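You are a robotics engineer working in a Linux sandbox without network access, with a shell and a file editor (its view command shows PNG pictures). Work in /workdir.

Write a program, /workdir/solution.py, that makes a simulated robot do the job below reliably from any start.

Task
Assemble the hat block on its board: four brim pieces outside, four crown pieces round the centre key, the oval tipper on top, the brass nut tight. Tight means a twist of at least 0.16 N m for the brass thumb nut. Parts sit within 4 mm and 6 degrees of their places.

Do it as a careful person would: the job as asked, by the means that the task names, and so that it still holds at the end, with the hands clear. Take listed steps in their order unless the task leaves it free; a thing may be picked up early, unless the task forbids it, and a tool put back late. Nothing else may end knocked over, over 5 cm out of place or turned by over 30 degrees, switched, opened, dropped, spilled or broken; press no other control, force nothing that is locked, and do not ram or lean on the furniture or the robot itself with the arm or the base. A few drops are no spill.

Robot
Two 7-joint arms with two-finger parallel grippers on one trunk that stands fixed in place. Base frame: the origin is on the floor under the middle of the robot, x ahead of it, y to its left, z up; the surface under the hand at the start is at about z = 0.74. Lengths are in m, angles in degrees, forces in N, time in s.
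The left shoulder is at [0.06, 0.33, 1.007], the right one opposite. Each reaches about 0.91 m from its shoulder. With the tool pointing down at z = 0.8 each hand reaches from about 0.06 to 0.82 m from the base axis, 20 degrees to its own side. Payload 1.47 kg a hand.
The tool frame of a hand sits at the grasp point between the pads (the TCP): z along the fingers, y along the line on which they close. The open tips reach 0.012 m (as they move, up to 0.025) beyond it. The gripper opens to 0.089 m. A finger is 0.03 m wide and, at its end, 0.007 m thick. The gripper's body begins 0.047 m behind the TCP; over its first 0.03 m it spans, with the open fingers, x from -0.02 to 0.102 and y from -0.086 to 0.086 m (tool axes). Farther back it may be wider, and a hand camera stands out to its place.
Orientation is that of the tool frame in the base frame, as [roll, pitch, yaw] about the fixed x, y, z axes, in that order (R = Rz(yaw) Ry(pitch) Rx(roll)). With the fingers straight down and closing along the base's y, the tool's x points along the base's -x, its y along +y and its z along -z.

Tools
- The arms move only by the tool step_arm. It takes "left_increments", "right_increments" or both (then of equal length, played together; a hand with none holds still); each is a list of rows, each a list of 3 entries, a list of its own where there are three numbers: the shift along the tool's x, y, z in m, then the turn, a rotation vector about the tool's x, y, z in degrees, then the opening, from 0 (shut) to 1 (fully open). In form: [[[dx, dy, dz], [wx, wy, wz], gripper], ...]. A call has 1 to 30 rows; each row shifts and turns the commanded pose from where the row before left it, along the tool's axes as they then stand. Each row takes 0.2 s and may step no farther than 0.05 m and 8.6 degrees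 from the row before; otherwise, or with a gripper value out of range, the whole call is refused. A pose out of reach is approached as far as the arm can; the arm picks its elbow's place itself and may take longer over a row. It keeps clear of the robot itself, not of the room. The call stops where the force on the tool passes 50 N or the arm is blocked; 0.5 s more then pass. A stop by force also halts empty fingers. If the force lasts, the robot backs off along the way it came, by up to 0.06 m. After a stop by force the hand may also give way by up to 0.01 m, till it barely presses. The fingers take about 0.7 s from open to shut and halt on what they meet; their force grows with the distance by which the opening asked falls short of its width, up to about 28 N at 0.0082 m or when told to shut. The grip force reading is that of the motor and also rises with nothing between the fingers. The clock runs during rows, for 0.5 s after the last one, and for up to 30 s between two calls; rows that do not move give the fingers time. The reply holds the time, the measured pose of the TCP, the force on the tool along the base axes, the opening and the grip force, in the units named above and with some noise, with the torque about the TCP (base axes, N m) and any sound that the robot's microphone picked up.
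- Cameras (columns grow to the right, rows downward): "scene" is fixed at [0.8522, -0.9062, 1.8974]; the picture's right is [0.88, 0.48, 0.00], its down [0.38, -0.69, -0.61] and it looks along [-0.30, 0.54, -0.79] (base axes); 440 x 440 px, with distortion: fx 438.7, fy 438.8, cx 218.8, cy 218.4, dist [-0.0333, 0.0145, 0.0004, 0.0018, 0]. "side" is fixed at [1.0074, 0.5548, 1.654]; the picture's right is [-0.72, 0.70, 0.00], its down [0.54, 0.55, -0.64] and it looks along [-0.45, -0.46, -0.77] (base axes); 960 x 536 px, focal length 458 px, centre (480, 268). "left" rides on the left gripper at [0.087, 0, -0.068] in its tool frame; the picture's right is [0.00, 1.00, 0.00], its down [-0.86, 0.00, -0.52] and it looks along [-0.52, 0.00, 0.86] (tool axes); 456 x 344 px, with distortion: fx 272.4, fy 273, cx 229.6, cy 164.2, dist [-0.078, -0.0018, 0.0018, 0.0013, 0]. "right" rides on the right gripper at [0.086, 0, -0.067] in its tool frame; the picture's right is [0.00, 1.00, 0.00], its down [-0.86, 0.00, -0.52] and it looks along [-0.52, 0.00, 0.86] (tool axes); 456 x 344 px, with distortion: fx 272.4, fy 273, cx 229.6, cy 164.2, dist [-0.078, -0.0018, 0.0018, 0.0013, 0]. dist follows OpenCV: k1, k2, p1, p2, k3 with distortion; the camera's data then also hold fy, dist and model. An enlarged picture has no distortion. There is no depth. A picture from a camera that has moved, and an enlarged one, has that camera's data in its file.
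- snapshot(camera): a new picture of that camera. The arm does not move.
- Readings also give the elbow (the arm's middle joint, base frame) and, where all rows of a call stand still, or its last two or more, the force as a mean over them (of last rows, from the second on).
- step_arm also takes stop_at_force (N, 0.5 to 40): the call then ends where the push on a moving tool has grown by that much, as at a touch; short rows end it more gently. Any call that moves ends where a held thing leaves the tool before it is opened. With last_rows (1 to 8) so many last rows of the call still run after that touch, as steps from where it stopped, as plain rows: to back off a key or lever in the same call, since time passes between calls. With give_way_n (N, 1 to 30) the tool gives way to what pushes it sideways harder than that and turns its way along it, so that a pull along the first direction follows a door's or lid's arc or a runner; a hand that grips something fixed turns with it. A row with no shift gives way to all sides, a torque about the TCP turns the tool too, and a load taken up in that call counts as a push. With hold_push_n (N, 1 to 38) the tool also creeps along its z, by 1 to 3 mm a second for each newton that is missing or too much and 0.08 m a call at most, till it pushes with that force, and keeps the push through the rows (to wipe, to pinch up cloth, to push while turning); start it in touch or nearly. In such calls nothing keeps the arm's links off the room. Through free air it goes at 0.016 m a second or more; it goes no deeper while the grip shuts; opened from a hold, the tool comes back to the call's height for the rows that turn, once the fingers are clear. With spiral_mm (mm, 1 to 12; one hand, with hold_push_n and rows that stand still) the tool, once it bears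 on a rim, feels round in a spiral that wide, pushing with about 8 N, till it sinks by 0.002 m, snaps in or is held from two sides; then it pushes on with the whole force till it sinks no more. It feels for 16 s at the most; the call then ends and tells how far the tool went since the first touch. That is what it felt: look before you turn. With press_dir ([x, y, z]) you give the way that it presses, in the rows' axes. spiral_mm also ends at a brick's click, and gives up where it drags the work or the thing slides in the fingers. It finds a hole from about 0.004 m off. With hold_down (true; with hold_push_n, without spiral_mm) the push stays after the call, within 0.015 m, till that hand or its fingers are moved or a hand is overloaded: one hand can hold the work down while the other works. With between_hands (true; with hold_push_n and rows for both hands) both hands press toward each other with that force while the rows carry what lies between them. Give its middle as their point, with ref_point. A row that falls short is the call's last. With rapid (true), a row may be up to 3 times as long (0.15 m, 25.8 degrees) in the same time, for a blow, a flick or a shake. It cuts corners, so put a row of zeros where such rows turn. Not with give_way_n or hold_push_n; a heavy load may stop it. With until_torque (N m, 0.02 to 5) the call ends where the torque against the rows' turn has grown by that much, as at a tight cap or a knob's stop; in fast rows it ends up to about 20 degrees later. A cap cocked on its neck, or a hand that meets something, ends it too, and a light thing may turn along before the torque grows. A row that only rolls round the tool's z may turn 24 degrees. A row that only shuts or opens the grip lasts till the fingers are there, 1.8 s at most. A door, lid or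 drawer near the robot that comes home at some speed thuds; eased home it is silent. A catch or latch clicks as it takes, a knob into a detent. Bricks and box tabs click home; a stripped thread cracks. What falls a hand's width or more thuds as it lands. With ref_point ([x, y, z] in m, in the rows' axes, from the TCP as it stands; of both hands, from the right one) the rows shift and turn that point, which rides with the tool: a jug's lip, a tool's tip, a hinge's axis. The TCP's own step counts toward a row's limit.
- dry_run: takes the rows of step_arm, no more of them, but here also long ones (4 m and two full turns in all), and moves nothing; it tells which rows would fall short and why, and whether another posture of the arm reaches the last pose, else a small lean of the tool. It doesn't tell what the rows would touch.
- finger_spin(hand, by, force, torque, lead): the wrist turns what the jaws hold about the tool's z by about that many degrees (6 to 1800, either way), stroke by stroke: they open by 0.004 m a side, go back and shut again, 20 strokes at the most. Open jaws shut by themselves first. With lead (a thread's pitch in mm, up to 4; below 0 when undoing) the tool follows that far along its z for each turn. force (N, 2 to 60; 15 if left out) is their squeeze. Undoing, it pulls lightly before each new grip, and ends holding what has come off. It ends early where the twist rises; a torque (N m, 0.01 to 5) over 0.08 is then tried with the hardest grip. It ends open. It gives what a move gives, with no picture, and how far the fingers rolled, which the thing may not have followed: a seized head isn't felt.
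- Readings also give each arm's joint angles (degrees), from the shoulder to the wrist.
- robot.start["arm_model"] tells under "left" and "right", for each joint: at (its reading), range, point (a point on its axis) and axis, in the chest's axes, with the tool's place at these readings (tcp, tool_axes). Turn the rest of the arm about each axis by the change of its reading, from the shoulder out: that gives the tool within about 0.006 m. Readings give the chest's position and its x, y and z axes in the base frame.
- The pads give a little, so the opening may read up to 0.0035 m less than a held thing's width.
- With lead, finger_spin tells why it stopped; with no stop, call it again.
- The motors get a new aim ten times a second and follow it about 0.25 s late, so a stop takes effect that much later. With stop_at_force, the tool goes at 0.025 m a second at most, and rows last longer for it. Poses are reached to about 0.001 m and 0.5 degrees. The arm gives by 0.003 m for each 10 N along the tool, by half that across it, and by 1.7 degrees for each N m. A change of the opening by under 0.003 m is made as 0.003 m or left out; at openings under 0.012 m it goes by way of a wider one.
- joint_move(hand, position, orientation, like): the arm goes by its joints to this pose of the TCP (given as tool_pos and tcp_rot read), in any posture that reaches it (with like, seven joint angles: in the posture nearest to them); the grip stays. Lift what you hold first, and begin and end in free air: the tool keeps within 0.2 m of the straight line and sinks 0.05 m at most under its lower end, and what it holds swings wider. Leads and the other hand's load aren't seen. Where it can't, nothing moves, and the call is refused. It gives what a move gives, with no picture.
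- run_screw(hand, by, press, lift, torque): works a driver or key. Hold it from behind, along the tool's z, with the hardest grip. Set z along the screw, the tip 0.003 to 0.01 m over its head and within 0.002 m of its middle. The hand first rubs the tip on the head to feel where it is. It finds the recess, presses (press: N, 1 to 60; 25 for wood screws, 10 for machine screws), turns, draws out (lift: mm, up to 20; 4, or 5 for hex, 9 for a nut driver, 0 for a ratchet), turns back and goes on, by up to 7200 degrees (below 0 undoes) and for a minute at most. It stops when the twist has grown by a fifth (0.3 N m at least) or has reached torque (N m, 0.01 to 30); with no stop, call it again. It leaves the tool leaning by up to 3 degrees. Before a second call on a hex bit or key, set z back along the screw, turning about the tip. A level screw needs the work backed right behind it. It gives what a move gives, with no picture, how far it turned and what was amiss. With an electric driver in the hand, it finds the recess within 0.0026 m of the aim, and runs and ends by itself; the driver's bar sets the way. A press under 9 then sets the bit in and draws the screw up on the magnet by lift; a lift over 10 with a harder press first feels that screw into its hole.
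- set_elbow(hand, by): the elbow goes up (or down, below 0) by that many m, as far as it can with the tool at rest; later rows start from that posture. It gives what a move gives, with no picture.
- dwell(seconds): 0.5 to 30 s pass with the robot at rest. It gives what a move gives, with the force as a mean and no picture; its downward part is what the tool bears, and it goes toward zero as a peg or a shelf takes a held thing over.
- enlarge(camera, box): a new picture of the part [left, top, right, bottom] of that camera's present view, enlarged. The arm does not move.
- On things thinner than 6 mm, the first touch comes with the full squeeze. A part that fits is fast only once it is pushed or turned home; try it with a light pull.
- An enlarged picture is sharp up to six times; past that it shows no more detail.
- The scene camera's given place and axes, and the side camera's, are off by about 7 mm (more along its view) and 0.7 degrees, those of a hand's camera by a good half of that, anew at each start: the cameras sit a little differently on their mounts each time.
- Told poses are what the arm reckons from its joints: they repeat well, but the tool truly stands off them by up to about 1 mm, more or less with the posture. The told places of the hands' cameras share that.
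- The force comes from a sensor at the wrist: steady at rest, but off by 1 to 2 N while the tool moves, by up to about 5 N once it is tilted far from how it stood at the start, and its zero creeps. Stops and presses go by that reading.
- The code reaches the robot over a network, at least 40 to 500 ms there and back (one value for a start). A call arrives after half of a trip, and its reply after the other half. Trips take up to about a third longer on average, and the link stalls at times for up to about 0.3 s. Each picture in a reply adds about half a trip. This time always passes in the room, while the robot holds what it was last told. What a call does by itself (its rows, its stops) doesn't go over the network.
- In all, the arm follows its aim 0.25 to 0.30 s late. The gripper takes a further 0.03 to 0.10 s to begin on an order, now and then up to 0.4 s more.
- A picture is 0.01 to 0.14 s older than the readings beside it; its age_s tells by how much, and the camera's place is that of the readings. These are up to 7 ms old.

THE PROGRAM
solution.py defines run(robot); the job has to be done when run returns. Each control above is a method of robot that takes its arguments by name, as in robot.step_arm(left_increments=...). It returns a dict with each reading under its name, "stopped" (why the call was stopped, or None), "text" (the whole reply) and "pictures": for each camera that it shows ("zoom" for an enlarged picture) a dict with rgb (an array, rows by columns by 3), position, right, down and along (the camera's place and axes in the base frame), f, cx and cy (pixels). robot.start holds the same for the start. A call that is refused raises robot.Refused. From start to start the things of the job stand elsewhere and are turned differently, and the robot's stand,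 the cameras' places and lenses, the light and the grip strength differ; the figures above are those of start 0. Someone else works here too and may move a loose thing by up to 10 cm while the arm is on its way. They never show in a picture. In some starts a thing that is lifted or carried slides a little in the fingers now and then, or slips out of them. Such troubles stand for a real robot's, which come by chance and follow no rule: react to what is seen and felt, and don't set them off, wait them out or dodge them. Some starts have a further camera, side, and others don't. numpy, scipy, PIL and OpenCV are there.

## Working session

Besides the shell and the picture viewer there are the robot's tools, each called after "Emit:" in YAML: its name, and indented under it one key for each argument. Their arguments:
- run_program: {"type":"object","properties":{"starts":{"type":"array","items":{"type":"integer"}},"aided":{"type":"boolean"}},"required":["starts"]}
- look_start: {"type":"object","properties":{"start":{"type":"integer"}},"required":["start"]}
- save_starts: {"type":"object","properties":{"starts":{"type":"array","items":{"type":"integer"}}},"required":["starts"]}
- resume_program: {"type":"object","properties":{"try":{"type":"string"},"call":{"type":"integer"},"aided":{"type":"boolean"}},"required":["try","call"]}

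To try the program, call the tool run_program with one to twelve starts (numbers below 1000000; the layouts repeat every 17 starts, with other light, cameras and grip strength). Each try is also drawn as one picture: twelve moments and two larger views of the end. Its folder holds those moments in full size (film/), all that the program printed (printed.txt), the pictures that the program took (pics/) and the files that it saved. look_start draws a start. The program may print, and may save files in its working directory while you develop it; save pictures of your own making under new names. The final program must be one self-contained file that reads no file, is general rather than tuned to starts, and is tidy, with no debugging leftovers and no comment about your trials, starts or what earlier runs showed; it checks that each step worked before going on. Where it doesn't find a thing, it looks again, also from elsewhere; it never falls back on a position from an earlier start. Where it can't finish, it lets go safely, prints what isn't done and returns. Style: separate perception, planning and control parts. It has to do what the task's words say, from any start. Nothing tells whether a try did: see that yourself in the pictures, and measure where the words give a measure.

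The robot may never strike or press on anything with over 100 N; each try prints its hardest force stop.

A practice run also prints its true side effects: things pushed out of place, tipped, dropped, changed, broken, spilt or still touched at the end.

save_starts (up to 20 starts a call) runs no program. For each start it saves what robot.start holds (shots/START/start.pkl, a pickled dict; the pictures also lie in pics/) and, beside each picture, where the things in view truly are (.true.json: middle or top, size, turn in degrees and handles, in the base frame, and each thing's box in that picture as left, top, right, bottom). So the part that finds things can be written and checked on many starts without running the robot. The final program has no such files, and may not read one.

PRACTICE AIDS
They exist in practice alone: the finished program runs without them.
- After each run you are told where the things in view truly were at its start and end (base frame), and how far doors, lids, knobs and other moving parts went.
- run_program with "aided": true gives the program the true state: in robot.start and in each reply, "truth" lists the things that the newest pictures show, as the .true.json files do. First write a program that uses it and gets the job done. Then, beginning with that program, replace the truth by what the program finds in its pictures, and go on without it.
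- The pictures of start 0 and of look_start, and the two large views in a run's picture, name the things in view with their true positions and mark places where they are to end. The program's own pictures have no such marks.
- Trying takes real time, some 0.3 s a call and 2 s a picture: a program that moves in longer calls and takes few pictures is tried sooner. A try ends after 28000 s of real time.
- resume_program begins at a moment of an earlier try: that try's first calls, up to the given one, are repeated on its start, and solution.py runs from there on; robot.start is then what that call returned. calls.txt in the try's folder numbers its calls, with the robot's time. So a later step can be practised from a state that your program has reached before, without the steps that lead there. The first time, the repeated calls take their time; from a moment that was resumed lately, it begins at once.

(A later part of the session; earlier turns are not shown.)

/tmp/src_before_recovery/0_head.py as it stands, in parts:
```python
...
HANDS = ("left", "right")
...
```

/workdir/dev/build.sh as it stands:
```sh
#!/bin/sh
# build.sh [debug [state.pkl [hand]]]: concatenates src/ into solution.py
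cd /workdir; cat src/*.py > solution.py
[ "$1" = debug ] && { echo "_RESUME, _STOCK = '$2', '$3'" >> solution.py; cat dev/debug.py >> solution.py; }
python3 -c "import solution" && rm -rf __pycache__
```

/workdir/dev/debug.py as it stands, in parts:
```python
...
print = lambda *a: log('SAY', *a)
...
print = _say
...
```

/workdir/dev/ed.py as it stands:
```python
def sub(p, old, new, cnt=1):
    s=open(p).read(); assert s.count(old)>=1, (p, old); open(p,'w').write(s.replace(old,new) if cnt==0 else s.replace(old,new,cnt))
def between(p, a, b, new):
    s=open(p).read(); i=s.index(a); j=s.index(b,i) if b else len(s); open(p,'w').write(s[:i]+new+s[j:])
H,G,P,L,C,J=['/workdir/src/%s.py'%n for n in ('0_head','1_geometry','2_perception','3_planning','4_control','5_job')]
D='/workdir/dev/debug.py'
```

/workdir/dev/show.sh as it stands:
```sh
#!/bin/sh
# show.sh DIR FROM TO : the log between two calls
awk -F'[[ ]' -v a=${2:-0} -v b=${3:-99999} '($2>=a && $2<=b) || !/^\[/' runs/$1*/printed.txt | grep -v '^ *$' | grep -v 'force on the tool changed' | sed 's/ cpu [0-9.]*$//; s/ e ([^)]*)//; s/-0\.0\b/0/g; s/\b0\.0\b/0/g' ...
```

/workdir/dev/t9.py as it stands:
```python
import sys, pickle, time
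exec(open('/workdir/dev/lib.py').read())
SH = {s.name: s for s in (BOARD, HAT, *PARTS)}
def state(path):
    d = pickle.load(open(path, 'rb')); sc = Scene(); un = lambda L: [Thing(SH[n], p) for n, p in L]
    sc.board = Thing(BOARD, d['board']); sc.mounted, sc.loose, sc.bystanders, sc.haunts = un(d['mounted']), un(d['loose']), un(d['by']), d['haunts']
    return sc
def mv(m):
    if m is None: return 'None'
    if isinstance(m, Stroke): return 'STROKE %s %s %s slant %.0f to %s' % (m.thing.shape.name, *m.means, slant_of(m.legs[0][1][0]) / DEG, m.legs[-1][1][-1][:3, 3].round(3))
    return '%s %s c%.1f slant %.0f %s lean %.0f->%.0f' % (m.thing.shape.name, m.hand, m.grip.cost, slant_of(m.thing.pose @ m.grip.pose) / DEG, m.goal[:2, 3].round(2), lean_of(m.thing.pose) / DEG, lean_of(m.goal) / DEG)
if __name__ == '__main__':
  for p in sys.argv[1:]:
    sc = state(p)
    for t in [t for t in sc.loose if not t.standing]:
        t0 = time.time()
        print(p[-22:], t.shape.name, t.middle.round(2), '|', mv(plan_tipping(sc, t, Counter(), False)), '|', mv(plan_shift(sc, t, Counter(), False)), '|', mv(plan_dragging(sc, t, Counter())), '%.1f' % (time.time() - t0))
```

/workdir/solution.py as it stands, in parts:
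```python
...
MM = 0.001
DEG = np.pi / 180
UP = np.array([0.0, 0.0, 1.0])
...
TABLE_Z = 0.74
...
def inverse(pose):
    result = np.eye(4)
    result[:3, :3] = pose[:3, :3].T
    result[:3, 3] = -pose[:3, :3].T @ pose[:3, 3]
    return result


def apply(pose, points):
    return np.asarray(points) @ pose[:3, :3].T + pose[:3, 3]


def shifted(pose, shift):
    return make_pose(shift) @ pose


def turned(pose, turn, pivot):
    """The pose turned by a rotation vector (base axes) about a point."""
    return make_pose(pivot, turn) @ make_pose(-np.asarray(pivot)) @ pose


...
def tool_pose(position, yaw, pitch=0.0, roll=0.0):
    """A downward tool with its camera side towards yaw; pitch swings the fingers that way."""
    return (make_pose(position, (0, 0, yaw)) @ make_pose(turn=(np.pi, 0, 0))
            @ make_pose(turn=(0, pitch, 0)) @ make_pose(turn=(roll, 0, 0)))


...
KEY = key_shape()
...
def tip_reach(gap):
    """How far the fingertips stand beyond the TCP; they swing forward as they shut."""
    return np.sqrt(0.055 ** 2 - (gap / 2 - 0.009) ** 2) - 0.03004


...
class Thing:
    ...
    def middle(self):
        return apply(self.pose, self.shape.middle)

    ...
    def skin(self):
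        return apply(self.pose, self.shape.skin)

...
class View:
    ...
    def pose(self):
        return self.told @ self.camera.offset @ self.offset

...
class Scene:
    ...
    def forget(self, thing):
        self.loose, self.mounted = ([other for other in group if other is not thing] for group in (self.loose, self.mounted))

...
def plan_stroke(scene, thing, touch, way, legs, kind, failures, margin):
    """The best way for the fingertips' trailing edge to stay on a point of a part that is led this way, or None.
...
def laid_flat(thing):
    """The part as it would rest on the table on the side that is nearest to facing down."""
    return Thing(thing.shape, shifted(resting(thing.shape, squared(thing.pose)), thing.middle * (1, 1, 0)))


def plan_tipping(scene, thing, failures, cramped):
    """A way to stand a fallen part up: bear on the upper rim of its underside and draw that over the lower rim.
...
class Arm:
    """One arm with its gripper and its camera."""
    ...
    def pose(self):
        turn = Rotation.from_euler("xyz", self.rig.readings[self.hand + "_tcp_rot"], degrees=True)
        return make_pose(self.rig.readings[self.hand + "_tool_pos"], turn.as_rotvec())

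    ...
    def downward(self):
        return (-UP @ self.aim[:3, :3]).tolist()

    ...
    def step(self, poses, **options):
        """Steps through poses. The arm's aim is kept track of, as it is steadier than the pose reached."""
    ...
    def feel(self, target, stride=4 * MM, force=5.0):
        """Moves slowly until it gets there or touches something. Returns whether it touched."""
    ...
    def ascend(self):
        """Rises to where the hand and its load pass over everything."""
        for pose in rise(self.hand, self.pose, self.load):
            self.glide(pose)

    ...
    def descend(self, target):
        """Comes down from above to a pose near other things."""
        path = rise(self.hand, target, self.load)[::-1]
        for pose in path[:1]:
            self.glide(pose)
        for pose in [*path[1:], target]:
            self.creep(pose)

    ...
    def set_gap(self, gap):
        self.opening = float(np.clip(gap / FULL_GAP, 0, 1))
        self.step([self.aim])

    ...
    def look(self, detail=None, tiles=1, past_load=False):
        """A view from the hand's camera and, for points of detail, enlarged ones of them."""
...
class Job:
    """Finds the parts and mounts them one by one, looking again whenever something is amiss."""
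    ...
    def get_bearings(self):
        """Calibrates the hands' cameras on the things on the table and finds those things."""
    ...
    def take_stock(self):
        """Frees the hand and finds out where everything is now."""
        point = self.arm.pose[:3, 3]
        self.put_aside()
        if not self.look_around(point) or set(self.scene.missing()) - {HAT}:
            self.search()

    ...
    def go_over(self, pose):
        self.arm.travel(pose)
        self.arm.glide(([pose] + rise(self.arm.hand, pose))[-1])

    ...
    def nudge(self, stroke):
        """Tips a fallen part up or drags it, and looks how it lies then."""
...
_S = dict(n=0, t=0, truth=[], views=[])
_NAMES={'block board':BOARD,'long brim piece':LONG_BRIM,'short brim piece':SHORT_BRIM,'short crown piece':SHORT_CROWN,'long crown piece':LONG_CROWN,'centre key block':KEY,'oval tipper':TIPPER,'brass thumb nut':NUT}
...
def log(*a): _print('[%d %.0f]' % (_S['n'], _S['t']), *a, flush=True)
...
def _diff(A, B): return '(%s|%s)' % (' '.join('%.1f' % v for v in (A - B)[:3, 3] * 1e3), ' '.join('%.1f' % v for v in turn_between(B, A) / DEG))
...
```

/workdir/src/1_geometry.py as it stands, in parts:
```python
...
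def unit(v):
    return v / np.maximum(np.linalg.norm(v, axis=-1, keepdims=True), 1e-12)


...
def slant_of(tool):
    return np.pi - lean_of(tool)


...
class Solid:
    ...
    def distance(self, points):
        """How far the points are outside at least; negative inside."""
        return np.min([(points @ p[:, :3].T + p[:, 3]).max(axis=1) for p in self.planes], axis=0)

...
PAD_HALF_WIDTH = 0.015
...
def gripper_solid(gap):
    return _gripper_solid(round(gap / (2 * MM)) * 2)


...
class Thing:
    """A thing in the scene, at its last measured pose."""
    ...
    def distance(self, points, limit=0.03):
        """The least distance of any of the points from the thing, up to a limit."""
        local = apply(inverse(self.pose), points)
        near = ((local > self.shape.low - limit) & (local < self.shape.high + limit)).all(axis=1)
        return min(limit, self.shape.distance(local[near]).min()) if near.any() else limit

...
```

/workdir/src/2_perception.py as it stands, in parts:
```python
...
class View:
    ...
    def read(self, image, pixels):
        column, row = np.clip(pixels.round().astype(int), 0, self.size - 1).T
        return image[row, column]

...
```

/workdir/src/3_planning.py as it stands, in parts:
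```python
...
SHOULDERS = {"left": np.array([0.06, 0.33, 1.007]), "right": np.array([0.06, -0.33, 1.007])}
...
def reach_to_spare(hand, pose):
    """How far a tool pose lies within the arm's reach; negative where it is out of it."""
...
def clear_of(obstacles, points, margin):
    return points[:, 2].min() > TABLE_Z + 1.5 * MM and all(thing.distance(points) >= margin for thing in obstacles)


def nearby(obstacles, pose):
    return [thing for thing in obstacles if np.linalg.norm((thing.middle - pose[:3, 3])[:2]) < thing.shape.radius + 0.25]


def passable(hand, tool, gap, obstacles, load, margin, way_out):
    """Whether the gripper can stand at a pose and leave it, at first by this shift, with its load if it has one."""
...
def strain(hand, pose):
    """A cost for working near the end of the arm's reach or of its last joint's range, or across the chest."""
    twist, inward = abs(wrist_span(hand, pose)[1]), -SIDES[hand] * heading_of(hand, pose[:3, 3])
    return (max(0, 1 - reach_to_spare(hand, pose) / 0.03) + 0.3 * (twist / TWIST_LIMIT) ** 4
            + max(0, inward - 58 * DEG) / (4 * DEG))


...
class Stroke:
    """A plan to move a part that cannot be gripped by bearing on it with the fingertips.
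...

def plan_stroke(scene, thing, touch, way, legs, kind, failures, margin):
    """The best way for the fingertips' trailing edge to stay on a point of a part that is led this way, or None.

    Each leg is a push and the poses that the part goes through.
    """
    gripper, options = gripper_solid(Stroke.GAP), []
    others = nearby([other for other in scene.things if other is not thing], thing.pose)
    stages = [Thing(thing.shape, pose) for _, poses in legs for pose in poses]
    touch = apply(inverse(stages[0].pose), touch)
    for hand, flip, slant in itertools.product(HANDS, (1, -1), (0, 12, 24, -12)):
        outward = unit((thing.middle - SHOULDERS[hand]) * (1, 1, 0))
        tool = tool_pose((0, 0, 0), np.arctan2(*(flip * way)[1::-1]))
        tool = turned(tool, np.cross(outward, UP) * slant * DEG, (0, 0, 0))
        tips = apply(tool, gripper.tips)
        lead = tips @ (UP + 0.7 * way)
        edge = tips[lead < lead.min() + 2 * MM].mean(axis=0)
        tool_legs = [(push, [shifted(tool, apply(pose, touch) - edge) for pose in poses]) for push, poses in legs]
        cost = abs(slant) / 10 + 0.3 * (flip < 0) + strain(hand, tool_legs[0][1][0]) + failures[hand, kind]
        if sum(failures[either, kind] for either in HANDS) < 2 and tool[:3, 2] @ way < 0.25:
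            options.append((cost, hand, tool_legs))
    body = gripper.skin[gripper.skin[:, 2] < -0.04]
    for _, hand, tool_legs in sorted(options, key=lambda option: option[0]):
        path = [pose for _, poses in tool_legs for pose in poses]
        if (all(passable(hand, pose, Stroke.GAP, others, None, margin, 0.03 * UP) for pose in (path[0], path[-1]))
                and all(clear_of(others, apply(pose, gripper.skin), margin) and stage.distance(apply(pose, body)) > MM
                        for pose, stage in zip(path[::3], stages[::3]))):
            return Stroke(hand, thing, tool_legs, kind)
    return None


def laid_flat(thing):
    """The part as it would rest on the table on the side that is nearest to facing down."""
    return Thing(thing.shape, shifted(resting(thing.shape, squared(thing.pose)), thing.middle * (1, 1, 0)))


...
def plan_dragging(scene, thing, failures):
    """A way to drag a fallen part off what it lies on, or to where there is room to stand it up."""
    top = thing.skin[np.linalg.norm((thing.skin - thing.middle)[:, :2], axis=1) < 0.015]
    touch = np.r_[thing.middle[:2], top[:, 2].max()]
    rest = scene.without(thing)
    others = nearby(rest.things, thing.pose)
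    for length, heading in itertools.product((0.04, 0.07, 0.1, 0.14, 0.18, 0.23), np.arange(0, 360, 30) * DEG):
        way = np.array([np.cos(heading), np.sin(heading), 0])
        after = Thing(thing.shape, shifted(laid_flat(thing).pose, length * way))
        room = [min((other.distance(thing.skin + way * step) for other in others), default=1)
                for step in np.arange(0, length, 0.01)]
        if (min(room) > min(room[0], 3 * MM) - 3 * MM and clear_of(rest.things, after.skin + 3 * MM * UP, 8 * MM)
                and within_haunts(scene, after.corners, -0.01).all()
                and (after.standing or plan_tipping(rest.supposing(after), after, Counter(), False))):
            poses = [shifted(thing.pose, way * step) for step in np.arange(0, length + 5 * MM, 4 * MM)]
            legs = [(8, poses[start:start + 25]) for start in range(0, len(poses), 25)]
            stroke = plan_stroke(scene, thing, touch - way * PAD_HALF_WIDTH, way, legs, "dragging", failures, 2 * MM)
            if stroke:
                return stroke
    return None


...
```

Emit:
run_program:
  starts: [5,13]
  aided: true

```text
start 5: the program ran to its end; ended at 669 s after 382 calls; force stops 0; side effects: none; picture: runs/028_start5/film.png
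truly, at the start (base frame, m): block board middle [0.476, 0.145, 0.817], turned -3.0 degrees; long brim piece middle [0.358, 0.454, 0.751], turned -88.0 degrees; long brim piece middle [0.492, 0.469, 0.751], turned -102.0 degrees; short brim piece middle [0.695, 0.345, 0.751], turned 90.0 degrees; short brim piece middle [0.804, 0.545, 0.751], turned 5.0 degrees; short crown piece middle [0.44, -0.073, 0.79], turned -109.0 degrees; short crown piece middle [0.466, -0.169, 0.79], turned -29.0 degrees; long crown piece middle [0.619, -0.177, 0.79], turned -28.0 degrees; long crown piece middle [0.614, -0.333, 0.79], turned 151.0 degrees; centre key block middle [0.388, -0.342, 0.798], turned 158.0 degrees; oval tipper middle [0.316, -0.101, 0.75], turned -95.0 degrees; brass thumb nut middle [0.403, -0.263, 0.75], turned -170.0 degrees; blocked hat middle [0.81, 0.15, 0.792], turned -90.0 degrees
truly, at the end (base frame, m): block board middle [0.476, 0.145, 0.817], turned -3.0 degrees; long brim piece middle [0.358, 0.454, 0.751], turned -88.0 degrees; long brim piece middle [0.492, 0.469, 0.751], turned -102.0 degrees; short brim piece middle [0.695, 0.345, 0.751], turned 90.0 degrees; short brim piece middle [0.804, 0.545, 0.751], turned 5.0 degrees; short crown piece middle [0.436, -0.074, 0.79], turned -115.0 degrees; short crown piece middle [0.401, -0.182, 0.79], turned -21.0 degrees; long crown piece middle [0.511, -0.148, 0.79], turned 27.0 degrees; long crown piece middle [0.614, -0.333, 0.79], turned 151.0 degrees; centre key block middle [0.491, -0.271, 0.798], turned -172.0 degrees; oval tipper middle [0.316, -0.101, 0.75], turned -95.0 degrees; brass thumb nut middle [0.403, -0.264, 0.75], turned -169.0 degrees; blocked hat middle [0.81, 0.15, 0.792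], turned -90.0 degrees

start 13: the program ran to its end; ended at 815 s after 410 calls; force stops 0; side effects: none; picture: runs/028_start13/film.png
truly, at the start (base frame, m): block board middle [0.45, -0.02, 0.817], turned -90.0 degrees; long brim piece middle [0.336, 0.331, 0.751], turned -102.0 degrees; long brim piece middle [0.524, 0.321, 0.751], turned -112.0 degrees; short brim piece middle [0.837, 0.275, 0.751], turned 92.0 degrees; short brim piece middle [0.612, 0.534, 0.751], turned -92.0 degrees; short crown piece middle [0.531, -0.327, 0.79], turned 151.0 degrees; short crown piece middle [0.362, -0.373, 0.79], turned 179.0 degrees; long crown piece middle [0.665, -0.231, 0.79], turned -177.0 degrees; long crown piece middle [0.746, -0.374, 0.79], turned -54.0 degrees; centre key block middle [0.558, -0.54, 0.798], turned -49.0 degrees; oval tipper middle [0.325, -0.261, 0.75], turned -56.0 degrees; brass thumb nut middle [0.29, -0.489, 0.75], turned 0.0 degrees
truly, at the end (base frame, m): block board middle [0.45, -0.02, 0.817], turned -90.0 degrees; long brim piece middle [0.336, 0.331, 0.751], turned -102.0 degrees; long brim piece middle [0.524, 0.321, 0.751], turned -112.0 degrees; short brim piece middle [0.837, 0.275, 0.751], turned 92.0 degrees; short brim piece middle [0.612, 0.534, 0.751], turned -92.0 degrees; short crown piece middle [0.536, -0.33, 0.79], turned 146.0 degrees; short crown piece middle [0.431, -0.238, 0.79], turned 14.0 degrees; long crown piece middle [0.665, -0.231, 0.79], turned -177.0 degrees; long crown piece middle [0.748, -0.373, 0.79], turned -54.0 degrees; centre key block middle [0.309, -0.389, 0.798], turned -14.0 degrees; oval tipper middle [0.325, -0.261, 0.75], turned -56.0 degrees; brass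 thumb nut middle [0.29, -0.489, 0.75], turned 0.0 degrees; blocked hat middle [0.81, 0.0, 0.792], turned -90.0 degrees
```

```bash
cd /workdir; for r in 028_start5 028_start13; do echo == $r; W=170 dev/show.sh $r | grep -E "SAY|PLAN|DROP|Traceback|Error|stopped" | head -40; done
```

```text
== 028_start5
[77 134] DROP centre key 0 down [('centre key', '90')] missing [] TRUTH [([0.612, -0.052, 0.767], -121.0, 90)]
[77 134] PLAN centre key right at [ 0.61  -0.049] c0.2 p90 r-0 g(0,0) o82 FETCH[ 0.63 -0.08] lean 90->90
[117 217] DROP centre key 1 down [('centre key', '90')] missing [] TRUTH [([0.58, -0.062, 0.767], 67.0, 90)]
[117 217] PLAN STROKE centre key right tipping at [ 0.579 -0.059  0.767] slant 0 to [ 0.703 -0.11   0.788]
[151 274] DROP centre key 2 down [('centre key', '90')] missing [] TRUTH [([0.565, -0.056, 0.767], 67.0, 90)]
[151 274] PLAN STROKE centre key right tipping at [ 0.564 -0.054  0.768] slant 0 to [ 0.688 -0.105  0.788]
[185 330] DROP centre key 3 down [('centre key', '90')] missing [] TRUTH [([0.553, -0.053, 0.767], 67.0, 90)]
[185 330] PLAN centre key right at [ 0.552 -0.051] c0.2 p-90 r-0 g(0,0) o82 FETCH[ 0.64 -0.08] lean 90->90
[243 423] DROP short crown piece 0 down [('centre key', '90'), ('short crown piece', '90')] missing [] TRUTH [([0.309, -0.315, 0.773], 98.0, 90)]
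[243 423] PLAN STROKE centre key right tipping at [ 0.581 -0.061  0.767] slant 0 to [ 0.709 -0.1    0.788]
[269 471] DROP short crown piece 1 down [('short crown piece', '90'), ('centre key', '90')] missing [] TRUTH [([0.309, -0.315, 0.773], 98.0, 90)]
[269 471] PLAN short crown piece right at [ 0.309 -0.313] c0.7 p-45 r-0 g(7,0) o77 FETCH[ 0.4  -0.18] lean 90->0
[307 543] DROP short crown piece 2 down [('centre key', '90')] missing [] TRUTH []
[307 543] PLAN centre key right at [ 0.685 -0.087] c1.5 p-45 r-0 g(-0,14) o72 FETCH[ 0.49 -0.27] lean 90->0
[347 616] DROP short crown piece 3 down [] missing [] TRUTH []
[382 669] DROP long crown piece 0 down [] missing [] TRUTH []
== 028_start13
[77 160] DROP centre key 0 down [('centre key', '90')] missing [] TRUTH [([0.43, -0.361, 0.77], -71.0, 90)]
[77 160] PLAN STROKE centre key right dragging at [ 0.43  -0.362  0.769] slant 12 to [ 0.458 -0.33   0.828]
[109 224] DROP centre key 1 down [('centre key', '90')] missing [] TRUTH [([0.459, -0.328, 0.77], -84.0, 90)]
[109 224] PLAN centre key right at [ 0.459 -0.329] c0.6 p-105 r-0 g(0,0) o66 FETCH[ 0.55 -0.47] lean 90->90
[148 303] DROP centre key 2 down [('centre key', '90')] missing [] TRUTH [([0.491, -0.45, 0.77], 165.0, 90)]
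[148 303] PLAN STROKE centre key right tipping at [ 0.491 -0.451  0.77 ] slant 0 to [ 0.625 -0.487  0.79 ]
[182 367] DROP centre key 3 down [('centre key', '90')] missing [] TRUTH [([0.479, -0.446, 0.77], 164.0, 90)]
[182 367] PLAN STROKE centre key right tipping at [ 0.479 -0.447  0.769] slant 0 to [ 0.612 -0.484  0.79 ]
[250 489] DROP short crown piece 0 down [('short crown piece', '90'), ('centre key', '90')] missing [] TRUTH [([0.429, -0.378, 0.767], -152.0, 90)]
[250 489] PLAN short crown piece right at [ 0.429 -0.379] c2.3 p-45 r-0 g(2,-20) o88 FETCH[ 0.43 -0.24] lean 90->0
[290 582] DROP short crown piece 1 down [('centre key', '90')] missing [] TRUTH []
[290 582] PLAN STROKE centre key right tipping at [ 0.463 -0.464  0.77 ] slant 0 to [ 0.602 -0.457  0.79 ]
[324 648] DROP short crown piece 2 down [('centre key', '90')] missing [] TRUTH []
[324 648] PLAN STROKE centre key right tipping at [ 0.452 -0.462  0.769] slant 0 to [ 0.591 -0.456  0.79 ]
[358 711] DROP short crown piece 3 down [('centre key', '90')] missing [] TRUTH []
[358 711] PLAN centre key right at [ 0.437 -0.46 ] c1.7 p-45 r-0 g(-7,0) o76 FETCH[ 0.31 -0.39] lean 90->0
[395 795]   stopped step_arm stopped in row 8 (right hand): the held thing left the tool; the commanded pose is now the measured one
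[395 795] DROP trouble the part left the fingers
[410 814] DROP long crown piece 0 down [] missing [] TRUTH []
```

```bash
cd /workdir && cat > dev/x_one.py <<'E'

def _tr(shape): return [(t['centre'], t['yaw'], t.get('tilt')) for t in _S['truth'] if _NAMES.get(t['name']) is shape and (t.get('tilt') or shape is KEY)]
def _stroke(self, legs):
    start = legs[0][1][0]
    self.descend(shifted(start, 0.012 * UP))
    self.feel(shifted(start, -0.012 * UP), 1.5 * MM, 3)
    first = start
    for push, poses in legs:
        for k in range(0, len(poses), 3):
            part = poses[k:k + 3]
            sunk = (self.aim - start)[2, 3] * UP
            options = {"hold_push_n": push, "press_dir": self.downward()} if push else {"stop_at_force": 20}
            self.step([shifted(pose, sunk) for pose in part], **options)
            start = part[-1]
            self.look(); self.robot.enlarge(camera='scene', box=[150, 150, 330, 330])
            log('leg', push, 'plan', _diff(start, first), 'err', _diff(self.pose, start), self.force, _tr(_S['shape']))
Arm.stroke = _stroke
def _work(self):
    self.get_bearings()
    thing = [t for t in self.scene.loose if not t.standing][0]; _S['shape'] = thing.shape
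    move = plan_tipping(self.scene, thing, Counter(), False)
    self.arm = self.rig.arms[move.hand]
    self.take_stock = self.inspect = lambda: None
    self.nudge(move); self.arm.ascend(); self.arm.look(); log('after', _tr(thing.shape))
Job.work = _work
Job.finish = lambda self: None
E
dev/build.sh debug /workdir/runs/028_start5/state0117.pkl; cat dev/x_one.py >> solution.py
```

```text
(no output)
```

Emit:
resume_program:
  try: "028_start5"
  call: 117
  aided: true

```text
start 5: the program ran to its end; ended at 260 s after 58 calls; force stops 0; side effects: none; picture: runs/029_start5/film.png
truly, at the start (base frame, m): block board middle [0.476, 0.145, 0.817], turned -3.0 degrees; long brim piece middle [0.358, 0.454, 0.751], turned -88.0 degrees; long brim piece middle [0.492, 0.469, 0.751], turned -102.0 degrees; short brim piece middle [0.695, 0.345, 0.751], turned 90.0 degrees; short brim piece middle [0.804, 0.545, 0.751], turned 5.0 degrees; short crown piece middle [0.44, -0.073, 0.79], turned -109.0 degrees; short crown piece middle [0.466, -0.169, 0.79], turned -29.0 degrees; long crown piece middle [0.619, -0.177, 0.79], turned -28.0 degrees; long crown piece middle [0.614, -0.333, 0.79], turned 151.0 degrees; centre key block middle [0.388, -0.342, 0.798], turned 158.0 degrees; oval tipper middle [0.316, -0.101, 0.75], turned -95.0 degrees; brass thumb nut middle [0.403, -0.263, 0.75], turned -170.0 degrees; blocked hat middle [0.81, 0.15, 0.792], turned -90.0 degrees
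truly, at the end (base frame, m): block board middle [0.476, 0.145, 0.817], turned -3.0 degrees; long brim piece middle [0.358, 0.454, 0.751], turned -88.0 degrees; long brim piece middle [0.492, 0.469, 0.751], turned -102.0 degrees; short brim piece middle [0.695, 0.345, 0.751], turned 90.0 degrees; short brim piece middle [0.804, 0.545, 0.751], turned 5.0 degrees; short crown piece middle [0.436, -0.074, 0.79], turned -115.0 degrees; short crown piece middle [0.463, -0.172, 0.79], turned -26.0 degrees; long crown piece middle [0.62, -0.18, 0.79], turned -26.0 degrees; long crown piece middle [0.614, -0.333, 0.79], turned 151.0 degrees; centre key block middle [0.569, -0.06, 0.767], turned 67.0 degrees; oval tipper middle [0.316, -0.101, 0.75], turned -95.0 degrees; brass thumb nut middle [0.403, -0.263, 0.75], turned -170.0 degrees; blocked hat middle [0.81, 0.15, 0.792], turned -90.0 degrees
```

```bash
cd /workdir; W=170 dev/show.sh 029_start5 | sed 's/|[^)]*)/)/g' | grep -E "SAY|PLAN|leg|after|Traceback|Error|stopped|TOUCH"; ls runs/029_start5/pics | grep zoom | grep png
```

```text
[125 235]   feel TOUCH (0.3 0 13.1) [ 0.2  0.  -0.3] [23.0, 39.8, -0.1, 84.9, 0.5, 55.0, 45.3]
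[128 236] leg 8 plan (4.1 -1.7 0.5) err (0.5 1.6 1.0) [-2.3 -0.6  8. ] [([0.583, -0.062, 0.77], 67.0, 87)]
[131 238] leg 8 plan (10.2 -4.3 0.5) err (0.5 1.4 1.2) [-0.7  0.9  7.4] [([0.587, -0.063, 0.776], 67.0, 80)]
[134 239] leg 8 plan (16.3 -6.9 -0.3) err (1.0 0.9 1.3) [0.7 1.  7.6] [([0.592, -0.065, 0.783], 67.0, 72)]
[137 241] leg 8 plan (22.3 -9.4 -1.9) err (0.9 0.7 1.5) [1.9 1.7 7. ] [([0.597, -0.068, 0.789], 67.0, 65)]
[140 242] leg 8 plan (24.2 -10.2 -2.6) err (1.2 0.3 1.4) [2.4 1.5 7.1] [([0.599, -0.068, 0.791], 67.0, 63)]
[143 243] leg 0 plan (27.0 -11.3 -5.1) err (2.0 -0.6 2.4) [3.2 1.6 8.2] [([0.603, -0.07, 0.794], 67.0, 58)]
[146 245] leg 0 plan (29.5 -12.4 -8.3) err (0 -2.2 0.7) [ 2.9 -0.7  2.6] [([0.601, -0.074, 0.803], 67.0, 38)]
[149 246] leg 0 plan (31.9 -13.4 -12.1) err (-2.6 -1.4 -5.5) [ 0.3  0.  -0.3] [([0.569, -0.06, 0.767], 67.0, 90)]
[152 247] leg 0 plan (34.1 -14.3 -16.5) err (-0.5 0 -6.1) [ 0.   0.2 -0.2] [([0.569, -0.06, 0.767], 67.0, 90)]
[155 249] leg 0 plan (36.0 -15.1 -21.4) err (-0.3 0.3 -6.0) [ 0.3 -0.2 -0.2] [([0.569, -0.06, 0.767], 67.0, 90)]
[158 250] leg 0 plan (37.6 -15.8 -26.8) err (0.7 -0.2 -5.7) [ 0.2 -0.2  0. ] [([0.569, -0.06, 0.767], 67.0, 90)]
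[161 252] leg 0 plan (38.5 -16.2 -30.6) err (-0.1 -0.1 -5.6) [ 0.4  0.  -0.3] [([0.569, -0.06, 0.767], 67.0, 90)]
[164 253] leg 0 plan (44.8 -18.8 -30.6) err (0.1 0.1 -5.6) [ 0.3  0.2 -0.1] [([0.569, -0.06, 0.767], 67.0, 90)]
[167 254] leg 0 plan (51.0 -21.4 -30.6) err (0.3 0.2 -5.3) [ 0.5 -0.1 -0.1] [([0.569, -0.06, 0.767], 67.0, 90)]
[170 256] leg 0 plan (57.2 -24.0 -30.6) err (-0.6 -0.6 -5.6) [ 0.2 -0.3 -0.3] [([0.569, -0.06, 0.767], 67.0, 90)]
[173 257] leg 0 plan (63.4 -26.6 -30.6) err (-0.5 0.4 -5.6) [ 0.5 -0.2 -0.3] [([0.569, -0.06, 0.767], 67.0, 90)]
[175 260] after [([0.569, -0.06, 0.767], 67.0, 90)]
154_zoom.png
157_zoom.png
160_zoom.png
163_zoom.png
166_zoom.png
169_zoom.png
173_zoom.png
176_zoom.png
179_zoom.png
182_zoom.png
185_zoom.png
188_zoom.png
191_zoom.png
194_zoom.png
197_zoom.png
200_zoom.png
```

```bash
cd /workdir && cat > dev/x_var.py <<'E'

import inspect as _insp
def _tr(shape): return [(t['centre'], t['yaw'], t.get('tilt')) for t in _S['truth'] if _NAMES.get(t['name']) is shape and (t.get('tilt') or shape is KEY)]
def _tip(scene, thing, inset, sched, share, rows):
    flat = laid_flat(thing)
    way, underside = -flat.pose[:3, 2], flat.skin[thing.shape.skin[:, 2] < 0.1 * MM]
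    rim, pivot = (underside[abs(underside[:, 2] - end) < 1.5 * MM].mean(axis=0) for end in (underside[:, 2].max(), underside[:, 2].min()))
    touch = rim - inset * MM * way
    def tipped(degrees, slide=0.0): return shifted(turned(flat.pose, np.cross(UP, way) * degrees * DEG, pivot), -slide * way)
    def ahead(degrees): return apply(tipped(degrees) @ inverse(flat.pose), touch) @ way
    legs, a = [], 0
    for push, b, n in sched:
        legs.append((push, [tipped(d) for d in np.linspace(a, b, n + 1)[a > 0:]])); a = b
    pressed = [tipped(d, (ahead(d) - ahead(a)) * (1 - share)) for d in np.linspace(a, 74, rows + 1)[1:]]
    legs += [(0, pressed), (0, [shifted(pressed[-1], way * step) for step in np.linspace(0, 0.027, 13)[1:]])]
    return plan_stroke(scene, thing, touch, way, legs, "tipping", Counter(), 0), way
def _stroke(self, legs):
    start = legs[0][1][0]
    self.descend(shifted(start, 0.012 * UP))
    self.feel(shifted(start, -0.012 * UP), 1.5 * MM, 3)
    first = start
    for push, poses in legs:
        sunk = (self.aim - start)[2, 3] * UP
        options = {"hold_push_n": push, "press_dir": self.downward()} if push else {"stop_at_force": 20}
        self.step([shifted(pose, sunk) for pose in poses], **options)
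        start = poses[-1]
        self.look()
        log('leg', push, 'plan', _diff(start, first), 'err', _diff(self.pose, start), self.force, _tr(_S['shape']))
Arm.stroke = _stroke
def _work(self):
    self.get_bearings(); sc = self.scene
    self.inspect = lambda: None
    for var in _V:
        thing = [t for t in sc.loose if not t.standing][0]; shape = _S['shape'] = thing.shape
        move, way = _tip(sc, thing, *var)
        if not move: log('VAR no plan'); return
        arm = self.arm = self.rig.arms[move.hand]
        try: self.nudge(move)
        except Trouble as t: log('VAR trouble', t); self.take_stock()
        now = min((t for t in sc.loose if t.shape is shape), key=lambda t: np.linalg.norm(t.middle - thing.middle))
        log('VAR', var, 'OK' if now.standing else 'fail', now.middle.round(3))
        if now.standing:
            tool = tool_pose(np.r_[now.middle[:2], 0] + way * 0.062 + (TABLE_Z + 0.075 + tip_reach(0.02)) * UP, np.arctan2(way[1], way[0]))
            self.go_over(tool); arm.set_gap(0.02); arm.descend(tool); sc.forget(now)
            arm.step([shifted(tool, -way * d) for d in np.linspace(0, 0.075, 25)[1:]]); self.take_stock()
Job.work = _work
Job.finish = lambda self: None
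E
cat > dev/var.sh <<'E'
#!/bin/sh
cd /workdir; dev/build.sh debug $1; echo "_V = $2" >> solution.py; cat dev/x_var.py >> solution.py; python3 -c "import solution"; rm -rf __pycache__
E
chmod +x dev/var.sh; dev/var.sh /workdir/runs/028_start5/state0117.pkl "[(10, [(8, 14, 7), (4.5, 36, 12)], 0.1, 14), (10, [(8, 14, 7), (4, 42, 16)], 0.0, 10), (12, [(10, 12, 7), (5, 33, 12)], 0.0, 10), (10, [(8, 14, 7), (4.5, 30, 9), (3, 45, 9)], 0.0, 8)]"
```

```text
(no output)
```

Emit:
resume_program:
  try: "028_start5"
  call: 117
  aided: true

```text
start 5: the program ran to its end; ended at 304 s after 55 calls; force stops 0; side effects: none; picture: runs/030_start5/film.png
truly, at the start (base frame, m): block board middle [0.476, 0.145, 0.817], turned -3.0 degrees; long brim piece middle [0.358, 0.454, 0.751], turned -88.0 degrees; long brim piece middle [0.492, 0.469, 0.751], turned -102.0 degrees; short brim piece middle [0.695, 0.345, 0.751], turned 90.0 degrees; short brim piece middle [0.804, 0.545, 0.751], turned 5.0 degrees; short crown piece middle [0.44, -0.073, 0.79], turned -109.0 degrees; short crown piece middle [0.466, -0.169, 0.79], turned -29.0 degrees; long crown piece middle [0.619, -0.177, 0.79], turned -28.0 degrees; long crown piece middle [0.614, -0.333, 0.79], turned 151.0 degrees; centre key block middle [0.388, -0.342, 0.798], turned 158.0 degrees; oval tipper middle [0.316, -0.101, 0.75], turned -95.0 degrees; brass thumb nut middle [0.403, -0.263, 0.75], turned -170.0 degrees; blocked hat middle [0.81, 0.15, 0.792], turned -90.0 degrees
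truly, at the end (base frame, m): block board middle [0.476, 0.145, 0.817], turned -3.0 degrees; long brim piece middle [0.358, 0.454, 0.751], turned -88.0 degrees; long brim piece middle [0.492, 0.469, 0.751], turned -102.0 degrees; short brim piece middle [0.695, 0.345, 0.751], turned 90.0 degrees; short brim piece middle [0.804, 0.545, 0.751], turned 5.0 degrees; short crown piece middle [0.436, -0.074, 0.79], turned -115.0 degrees; short crown piece middle [0.463, -0.172, 0.79], turned -26.0 degrees; long crown piece middle [0.62, -0.18, 0.79], turned -26.0 degrees; long crown piece middle [0.614, -0.333, 0.79], turned 151.0 degrees; centre key block middle [0.579, -0.06, 0.798], turned 67.0 degrees; oval tipper middle [0.316, -0.101, 0.75], turned -95.0 degrees; brass thumb nut middle [0.403, -0.263, 0.75], turned -170.0 degrees; blocked hat middle [0.81, 0.15, 0.792], turned -90.0 degrees
```

```bash
cd /workdir; W=170 dev/show.sh 030_start5 | sed 's/|[^)]*)/)/g' | grep -E "SAY|VAR|leg|after|Traceback|Error|stopped"
```

```text
[127 237] leg 8 plan (12.3 -5.2 0.8) err (0.9 2.0 1.4) [-1.2 -0.1  7.4] [([0.589, -0.063, 0.778], 67.0, 78)]
[129 240] leg 4.5 plan (31.0 -13.0 -4.4) err (0.4 0.6 2.3) [1.4 0.6 4.3] [([0.605, -0.07, 0.794], 67.0, 57)]
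[131 244] leg 0 plan (33.4 -14.0 -29.5) err (0.2 -1.4 4.5) [-0.9 -1.3  7.6] [([0.631, -0.083, 0.799], 67.0, 1)]
[133 247] leg 0 plan (58.3 -24.5 -29.5) err (-0.4 -0.4 1.0) [ 0.4 -1.8  3. ] [([0.647, -0.089, 0.804], 67.0, 16)]
[149 264] VAR (10, [(8, 14, 7), (4.5, 36, 12)], 0.1, 14) OK [ 0.629 -0.08   0.798]
Traceback (most recent call last):
IndexError: list index out of range
```

```bash
cd /workdir && sed -i 's/TABLE_Z + 0.075 + tip/TABLE_Z + 0.093 + tip/; s/np.linspace(a, 74, rows/np.linspace(a, 72, rows/; s/shifted(pressed\[-1\], way \* step)/shifted(pressed[-1], (way + 0.6 * UP) * step)/; s/np.linspace(0, 0.075, 25)/np.linspace(0, 0.07, 12)/' dev/x_var.py; dev/var.sh /workdir/runs/028_start5/state0117.pkl "[(10, [(8, 14, 7), (4.5, 36, 12)], 0.1, 14), (10, [(8, 14, 7), (4, 42, 16)], 0.0, 10), (10, [(8, 14, 7), (4.5, 36, 12)], 0.1, 14), (12, [(10, 12, 7), (5, 33, 12)], 0.0, 10), (10, [(8, 14, 7), (4.5, 30, 9), (3, 45, 9)], 0.0, 8), (10, [(8, 14, 7), (4.5, 36, 12)], 0.1, 14)]"
```

```text
(no output)
```

Emit:
resume_program:
  try: "028_start5"
  call: 117
  aided: true

```text
start 5: the program ran to its end; ended at 562 s after 217 calls; force stops 0; side effects: none; picture: runs/031_start5/film.png
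truly, at the start (base frame, m): block board middle [0.476, 0.145, 0.817], turned -3.0 degrees; long brim piece middle [0.358, 0.454, 0.751], turned -88.0 degrees; long brim piece middle [0.492, 0.469, 0.751], turned -102.0 degrees; short brim piece middle [0.695, 0.345, 0.751], turned 90.0 degrees; short brim piece middle [0.804, 0.545, 0.751], turned 5.0 degrees; short crown piece middle [0.44, -0.073, 0.79], turned -109.0 degrees; short crown piece middle [0.466, -0.169, 0.79], turned -29.0 degrees; long crown piece middle [0.619, -0.177, 0.79], turned -28.0 degrees; long crown piece middle [0.614, -0.333, 0.79], turned 151.0 degrees; centre key block middle [0.388, -0.342, 0.798], turned 158.0 degrees; oval tipper middle [0.316, -0.101, 0.75], turned -95.0 degrees; brass thumb nut middle [0.403, -0.263, 0.75], turned -170.0 degrees; blocked hat middle [0.81, 0.15, 0.792], turned -90.0 degrees
truly, at the end (base frame, m): block board middle [0.476, 0.145, 0.817], turned -3.0 degrees; long brim piece middle [0.358, 0.454, 0.751], turned -88.0 degrees; long brim piece middle [0.492, 0.469, 0.751], turned -102.0 degrees; short brim piece middle [0.695, 0.345, 0.751], turned 90.0 degrees; short brim piece middle [0.804, 0.545, 0.751], turned 5.0 degrees; short crown piece middle [0.423, -0.075, 0.79], turned -109.0 degrees; short crown piece middle [0.463, -0.172, 0.79], turned -26.0 degrees; long crown piece middle [0.62, -0.18, 0.79], turned -26.0 degrees; long crown piece middle [0.614, -0.333, 0.79], turned 151.0 degrees; centre key block middle [0.513, -0.056, 0.767], turned 69.0 degrees; oval tipper middle [0.316, -0.101, 0.75], turned -95.0 degrees; brass thumb nut middle [0.403, -0.263, 0.75], turned -170.0 degrees; blocked hat middle [0.81, 0.15, 0.792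], turned -90.0 degrees
```

```bash
cd /workdir; W=170 dev/show.sh 031_start5 | sed 's/|[^)]*)/)/g' | grep -E "SAY|VAR|leg|after|Traceback|Error|stopped"
```

```text
[127 237] leg 8 plan (12.3 -5.2 0.8) err (0.6 0.7 1.3) [-1.  -0.2  8.4] [([0.588, -0.065, 0.78], 67.0, 76)]
[129 240] leg 4.5 plan (31.0 -13.1 -4.4) err (0.2 0.2 1.7) [1.5 0.  4. ] [([0.605, -0.072, 0.796], 67.0, 55)]
[131 244] leg 0 plan (33.3 -14.0 -27.8) err (-1.7 -0.5 -1.9) [ 0.5 -0.1 -0.1] [([0.566, -0.059, 0.767], 68.0, 90)]
[133 247] leg 0 plan (58.2 -24.5 -11.6) err (0.5 -0.5 -2.1) [ 0.3 -0.2 -0.3] [([0.566, -0.059, 0.767], 68.0, 90)]
[149 264] VAR (10, [(8, 14, 7), (4.5, 36, 12)], 0.1, 14) fail [ 0.565 -0.056  0.768]
[159 289] leg 8 plan (12.4 -5.0 0.8) err (0.4 1.2 1.0) [-1.1 -0.2  9.2] [([0.573, -0.061, 0.778], 68.0, 78)]
[161 293] leg 4 plan (35.9 -14.6 -7.2) err (0.3 -0.3 1.6) [1.2 0.3 3.1] [([0.594, -0.07, 0.797], 68.0, 52)]
[163 296] leg 0 plan (35.9 -14.6 -27.8) err (-1.3 -0.5 -0.4) [ 0.2  0.  -0.1] [([0.564, -0.059, 0.767], 68.0, 90)]
[165 299] leg 0 plan (60.9 -24.7 -11.6) err (-0.2 -0.5 -0.9) [0.1 0.2 0. ] [([0.564, -0.059, 0.767], 68.0, 90)]
[181 317] VAR (10, [(8, 14, 7), (4, 42, 16)], 0, 10) fail [ 0.563 -0.056  0.768]
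[191 341] leg 8 plan (12.4 -4.9 0.8) err (0.2 1.1 1.1) [-1.1 -0.3  7.8] [([0.571, -0.062, 0.779], 69.0, 77)]
[193 344] leg 4.5 plan (31.3 -12.3 -4.4) err (0.4 -0.1 1.4) [1.1 0.6 3.5] [([0.588, -0.068, 0.795], 69.0, 56)]
[195 348] leg 0 plan (33.6 -13.2 -27.8) err (-1.1 -0.8 -1.2) [ 0.1 -0.1  0.3] [([0.555, -0.057, 0.767], 69.0, 90)]
[197 351] leg 0 plan (58.7 -23.1 -11.6) err (0.4 0.5 -2.2) [0.1 0.1 0. ] [([0.555, -0.057, 0.767], 69.0, 90)]
[213 369] VAR (10, [(8, 14, 7), (4.5, 36, 12)], 0.1, 14) fail [ 0.554 -0.054  0.767]
[223 394] leg 10 plan (10.7 -4.2 1.3) err (0.9 0.5 1.1) [-1.4 -0.5  9.4] [([0.562, -0.059, 0.778], 69.0, 78)]
[225 397] leg 5 plan (29.2 -11.4 -2.2) err (0.1 0.1 1.4) [1.  0.4 4.4] [([0.577, -0.065, 0.793], 69.0, 59)]
[227 400] leg 0 plan (29.2 -11.4 -25.9) err (0.1 -0.2 0.7) [-0.5 -0.7  3.6] [([0.596, -0.072, 0.799], 63.0, 0)]
[229 403] leg 0 plan (54.4 -21.2 -9.7) err (-0.7 -1.1 -2.0) [ 0.4 -0.3  0.3] [([0.596, -0.072, 0.798], 63.0, 0)]
[245 420] VAR (12, [(10, 12, 7), (5, 33, 12)], 0, 10) OK [ 0.595 -0.07   0.799]
[278 481] leg 8 plan (11.6 -6.7 0.8) err (0.5 1.0 1.3) [-1.1 -0.4  7.6] [([0.529, -0.057, 0.78], 60.0, 77)]
[280 483] leg 4.5 plan (24.5 -14.2 -2.2) err (1.0 -0.8 1.1) [0.7 0.  4. ] [([0.538, -0.062, 0.79], 60.0, 64)]
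[282 486] leg 3 plan (35.6 -20.6 -8.7) err (-0.4 -0.5 2.2) [1.3 0.8 2.3] [([0.549, -0.069, 0.798], 60.0, 51)]
[284 488] leg 0 plan (35.6 -20.6 -27.8) err (-1.2 -0.6 0.9) [ 0.6  0.2 -0.2] [([0.527, -0.057, 0.767], 68.0, 90)]
[286 491] leg 0 plan (58.9 -34.2 -11.6) err (0.2 0.2 0.7) [ 0.4  0.2 -0.6] [([0.527, -0.057, 0.767], 68.0, 90)]
[302 509] VAR (10, [(8, 14, 7), (4.5, 30, 9), (3, 45, 9)], 0, 8) fail [ 0.526 -0.055  0.768]
[312 535] leg 8 plan (12.4 -5.0 0.8) err (0.1 0.8 1.0) [-1.3 -0.8  7.7] [([0.534, -0.06, 0.779], 68.0, 78)]
[314 538] leg 4.5 plan (31.2 -12.6 -4.4) err (0.5 0.2 1.1) [2.  0.7 3.8] [([0.551, -0.067, 0.795], 68.0, 55)]
[316 541] leg 0 plan (33.5 -13.5 -27.8) err (-0.9 0 -1.2) [ 0.3  0.2 -0.4] [([0.513, -0.056, 0.767], 69.0, 90)]
[318 544] leg 0 plan (58.5 -23.6 -11.6) err (0.7 -0.2 -1.8) [ 0.4  0.1 -0.3] [([0.513, -0.056, 0.767], 69.0, 90)]
[334 562] VAR (10, [(8, 14, 7), (4.5, 36, 12)], 0.1, 14) fail [ 0.512 -0.054  0.767]
```

```bash
cd /workdir && python3 - <<'E'
exec(open('/workdir/dev/ed.py').read())
between(L, 'def plan_stroke(', 'def laid_flat(', '''def plan_stroke(scene, thing, touch, way, lean, legs, kind, failures, margin):
    """The best way for the fingertips to stay on a spot of a part while they lead it along, or None.

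    The tool leans the way it goes. Each leg is a push and the poses that the part goes through.
    """
    gripper, options = gripper_solid(Stroke.GAP), []
    others = nearby([other for other in scene.things if other is not thing], thing.pose)
    stages = [Thing(thing.shape, pose) for _, poses in legs for pose in poses]
    for hand, flip, slant in itertools.product(HANDS, (1, -1), (0, 10, 20, -10)):
        upright = tool_pose((0, 0, 0), np.arctan2(*(flip * way)[1::-1]))
        spots = apply(inverse(stages[0].pose), touch + apply(upright, gripper.tips) * (1, 1, 0))
        outward = unit((thing.middle - SHOULDERS[hand]) * (1, 1, 0))
        tool = turned(upright, np.cross(UP, lean * way - slant * DEG * outward), (0, 0, 0))
        tips = apply(tool, gripper.tips)
        tool_legs = [(push, [shifted(tool, max(apply(pose, spots) - tips, key=UP.dot)) for pose in poses])
                     for push, poses in legs]
        cost = abs(slant) / 8 + 0.3 * (flip < 0) + strain(hand, tool_legs[0][1][0]) + failures[hand, kind]
        if sum(failures[either, kind] for either in HANDS) < 2 and (not lean or -tool[:3, 2] @ way > lean / 2):
            options.append((cost, hand, tool_legs))
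    body = gripper.skin[gripper.skin[:, 2] < -0.04]
    for _, hand, tool_legs in sorted(options, key=lambda option: option[0]):
        path = [pose for _, poses in tool_legs for pose in poses]
        if (all(passable(hand, pose, Stroke.GAP, others, None, margin, 0.03 * UP) for pose in (path[0], path[-1]))
                and all(clear_of(others, apply(pose, gripper.skin), margin) and stage.distance(apply(pose, body)) > MM
                        for pose, stage in zip(path[::3], stages[::3]))):
            return Stroke(hand, thing, tool_legs, kind)
    return None


''')
sub(L, 'plan_stroke(scene, thing, touch - way * PAD_HALF_WIDTH, way, legs, "dragging"', 'plan_stroke(scene, thing, touch, way, 0, legs, "dragging"')
sub(L, 'plan_stroke(scene, thing, touch, way, legs, "tipping"', 'plan_stroke(scene, thing, touch, way, 22 * DEG, legs, "tipping"')
E
sed -i 's/def _tip(scene, thing, inset, sched, share, rows)/def _tip(scene, thing, inset, lean, sched, share, rows)/; s/touch = rim - inset \* MM \* way/touch = rim - (inset + 15.3) * MM * way/; s/plan_stroke(scene, thing, touch, way, legs/plan_stroke(scene, thing, touch, way, lean * DEG, legs/; s/np.linspace(a, 72, rows/np.linspace(a, 80, rows/' dev/x_var.py
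dev/var.sh /workdir/runs/028_start5/state0117.pkl "[(8, 22, [(9, 28, 13), (6, 55, 13)], 0.7, 10), (8, 15, [(9, 28, 13), (6, 55, 13)], 0.7, 10), (8, 22, [(8, 50, 24)], 0.6, 12), (8, 22, [(9, 28, 13), (6, 55, 13)], 0.7, 10)]"
```

```text
(no output)
```

Emit:
resume_program:
  try: "028_start5"
  call: 117
  aided: true

```text
start 5: the program ran to its end; ended at 217 s after 0 calls; force stops 0; side effects: none; picture: runs/032_start5/film.png
truly, at the start (base frame, m): block board middle [0.476, 0.145, 0.817], turned -3.0 degrees; long brim piece middle [0.358, 0.454, 0.751], turned -88.0 degrees; long brim piece middle [0.492, 0.469, 0.751], turned -102.0 degrees; short brim piece middle [0.695, 0.345, 0.751], turned 90.0 degrees; short brim piece middle [0.804, 0.545, 0.751], turned 5.0 degrees; short crown piece middle [0.44, -0.073, 0.79], turned -109.0 degrees; short crown piece middle [0.466, -0.169, 0.79], turned -29.0 degrees; long crown piece middle [0.619, -0.177, 0.79], turned -28.0 degrees; long crown piece middle [0.614, -0.333, 0.79], turned 151.0 degrees; centre key block middle [0.388, -0.342, 0.798], turned 158.0 degrees; oval tipper middle [0.316, -0.101, 0.75], turned -95.0 degrees; brass thumb nut middle [0.403, -0.263, 0.75], turned -170.0 degrees; blocked hat middle [0.81, 0.15, 0.792], turned -90.0 degrees
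truly, at the end (base frame, m): block board middle [0.476, 0.145, 0.817], turned -3.0 degrees; long brim piece middle [0.358, 0.454, 0.751], turned -88.0 degrees; long brim piece middle [0.492, 0.469, 0.751], turned -102.0 degrees; short brim piece middle [0.695, 0.345, 0.751], turned 90.0 degrees; short brim piece middle [0.804, 0.545, 0.751], turned 5.0 degrees; short crown piece middle [0.436, -0.074, 0.79], turned -115.0 degrees; short crown piece middle [0.463, -0.172, 0.79], turned -26.0 degrees; long crown piece middle [0.62, -0.18, 0.79], turned -26.0 degrees; long crown piece middle [0.614, -0.333, 0.79], turned 151.0 degrees; centre key block middle [0.58, -0.062, 0.767], turned 67.0 degrees; oval tipper middle [0.316, -0.101, 0.75], turned -95.0 degrees; brass thumb nut middle [0.403, -0.263, 0.75], turned -170.0 degrees; blocked hat middle [0.81, 0.15, 0.792], turned -90.0 degrees
```

```bash
cd /workdir; W=170 dev/show.sh 032_start5 | sed 's/|[^)]*)/)/g' | grep -E "SAY|VAR|leg|after|Traceback|Error|stopped"
```

```text
[117 0] VAR no plan
```

```bash
cd /workdir && cat > /tmp/t.py <<'E'
__name__='x'
exec(open('/workdir/dev/t9.py').read())
src=open('/workdir/dev/x_var.py').read()
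exec(src[src.index('def _tip'):src.index('def _stroke')])
sc=state('runs/028_start5/state0117.pkl'); t=[t for t in sc.loose if not t.standing][0]
_p=passable
def passable(hand,tool,*a):
    r=_p(hand,tool,*a); print(hand, 'slant %.0f'%(slant_of(tool)/DEG), tool[:3,3].round(3), 'spare %.3f'%reach_to_spare(hand,tool), r); return r
print(_tip(sc,t,8, 22, [(9, 28, 13), (6, 55, 13)], 0.7, 10))
E
python3 /tmp/t.py
```

```text
right slant 22 [ 0.621 -0.076  0.823] spare 0.036 True
right slant 22 [ 0.718 -0.116  0.821] spare -0.046 False
right slant 22 [ 0.621 -0.076  0.823] spare 0.036 True
right slant 22 [ 0.718 -0.116  0.821] spare -0.046 False
right slant 17 [ 0.617 -0.078  0.824] spare 0.084 True
right slant 17 [ 0.715 -0.118  0.826] spare 0.000 False
right slant 17 [ 0.617 -0.078  0.824] spare 0.084 True
right slant 17 [ 0.715 -0.118  0.826] spare 0.000 False
right slant 29 [ 0.626 -0.074  0.825] spare -0.014 False
left slant 13 [ 0.617 -0.073  0.822] spare -0.018 False
right slant 29 [ 0.626 -0.074  0.825] spare -0.014 False
left slant 22 [ 0.621 -0.076  0.823] spare -0.067 False
left slant 32 [ 0.626 -0.079  0.824] spare -0.116 False
left slant 22 [ 0.621 -0.076  0.823] spare -1.000 False
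left slant 32 [ 0.626 -0.079  0.824] spare -1.000 False
left slant 13 [ 0.617 -0.073  0.822] spare -1.000 False
(None, array([ 9.22544730e-01, -3.85890168e-01, -1.24467377e-08]))
```

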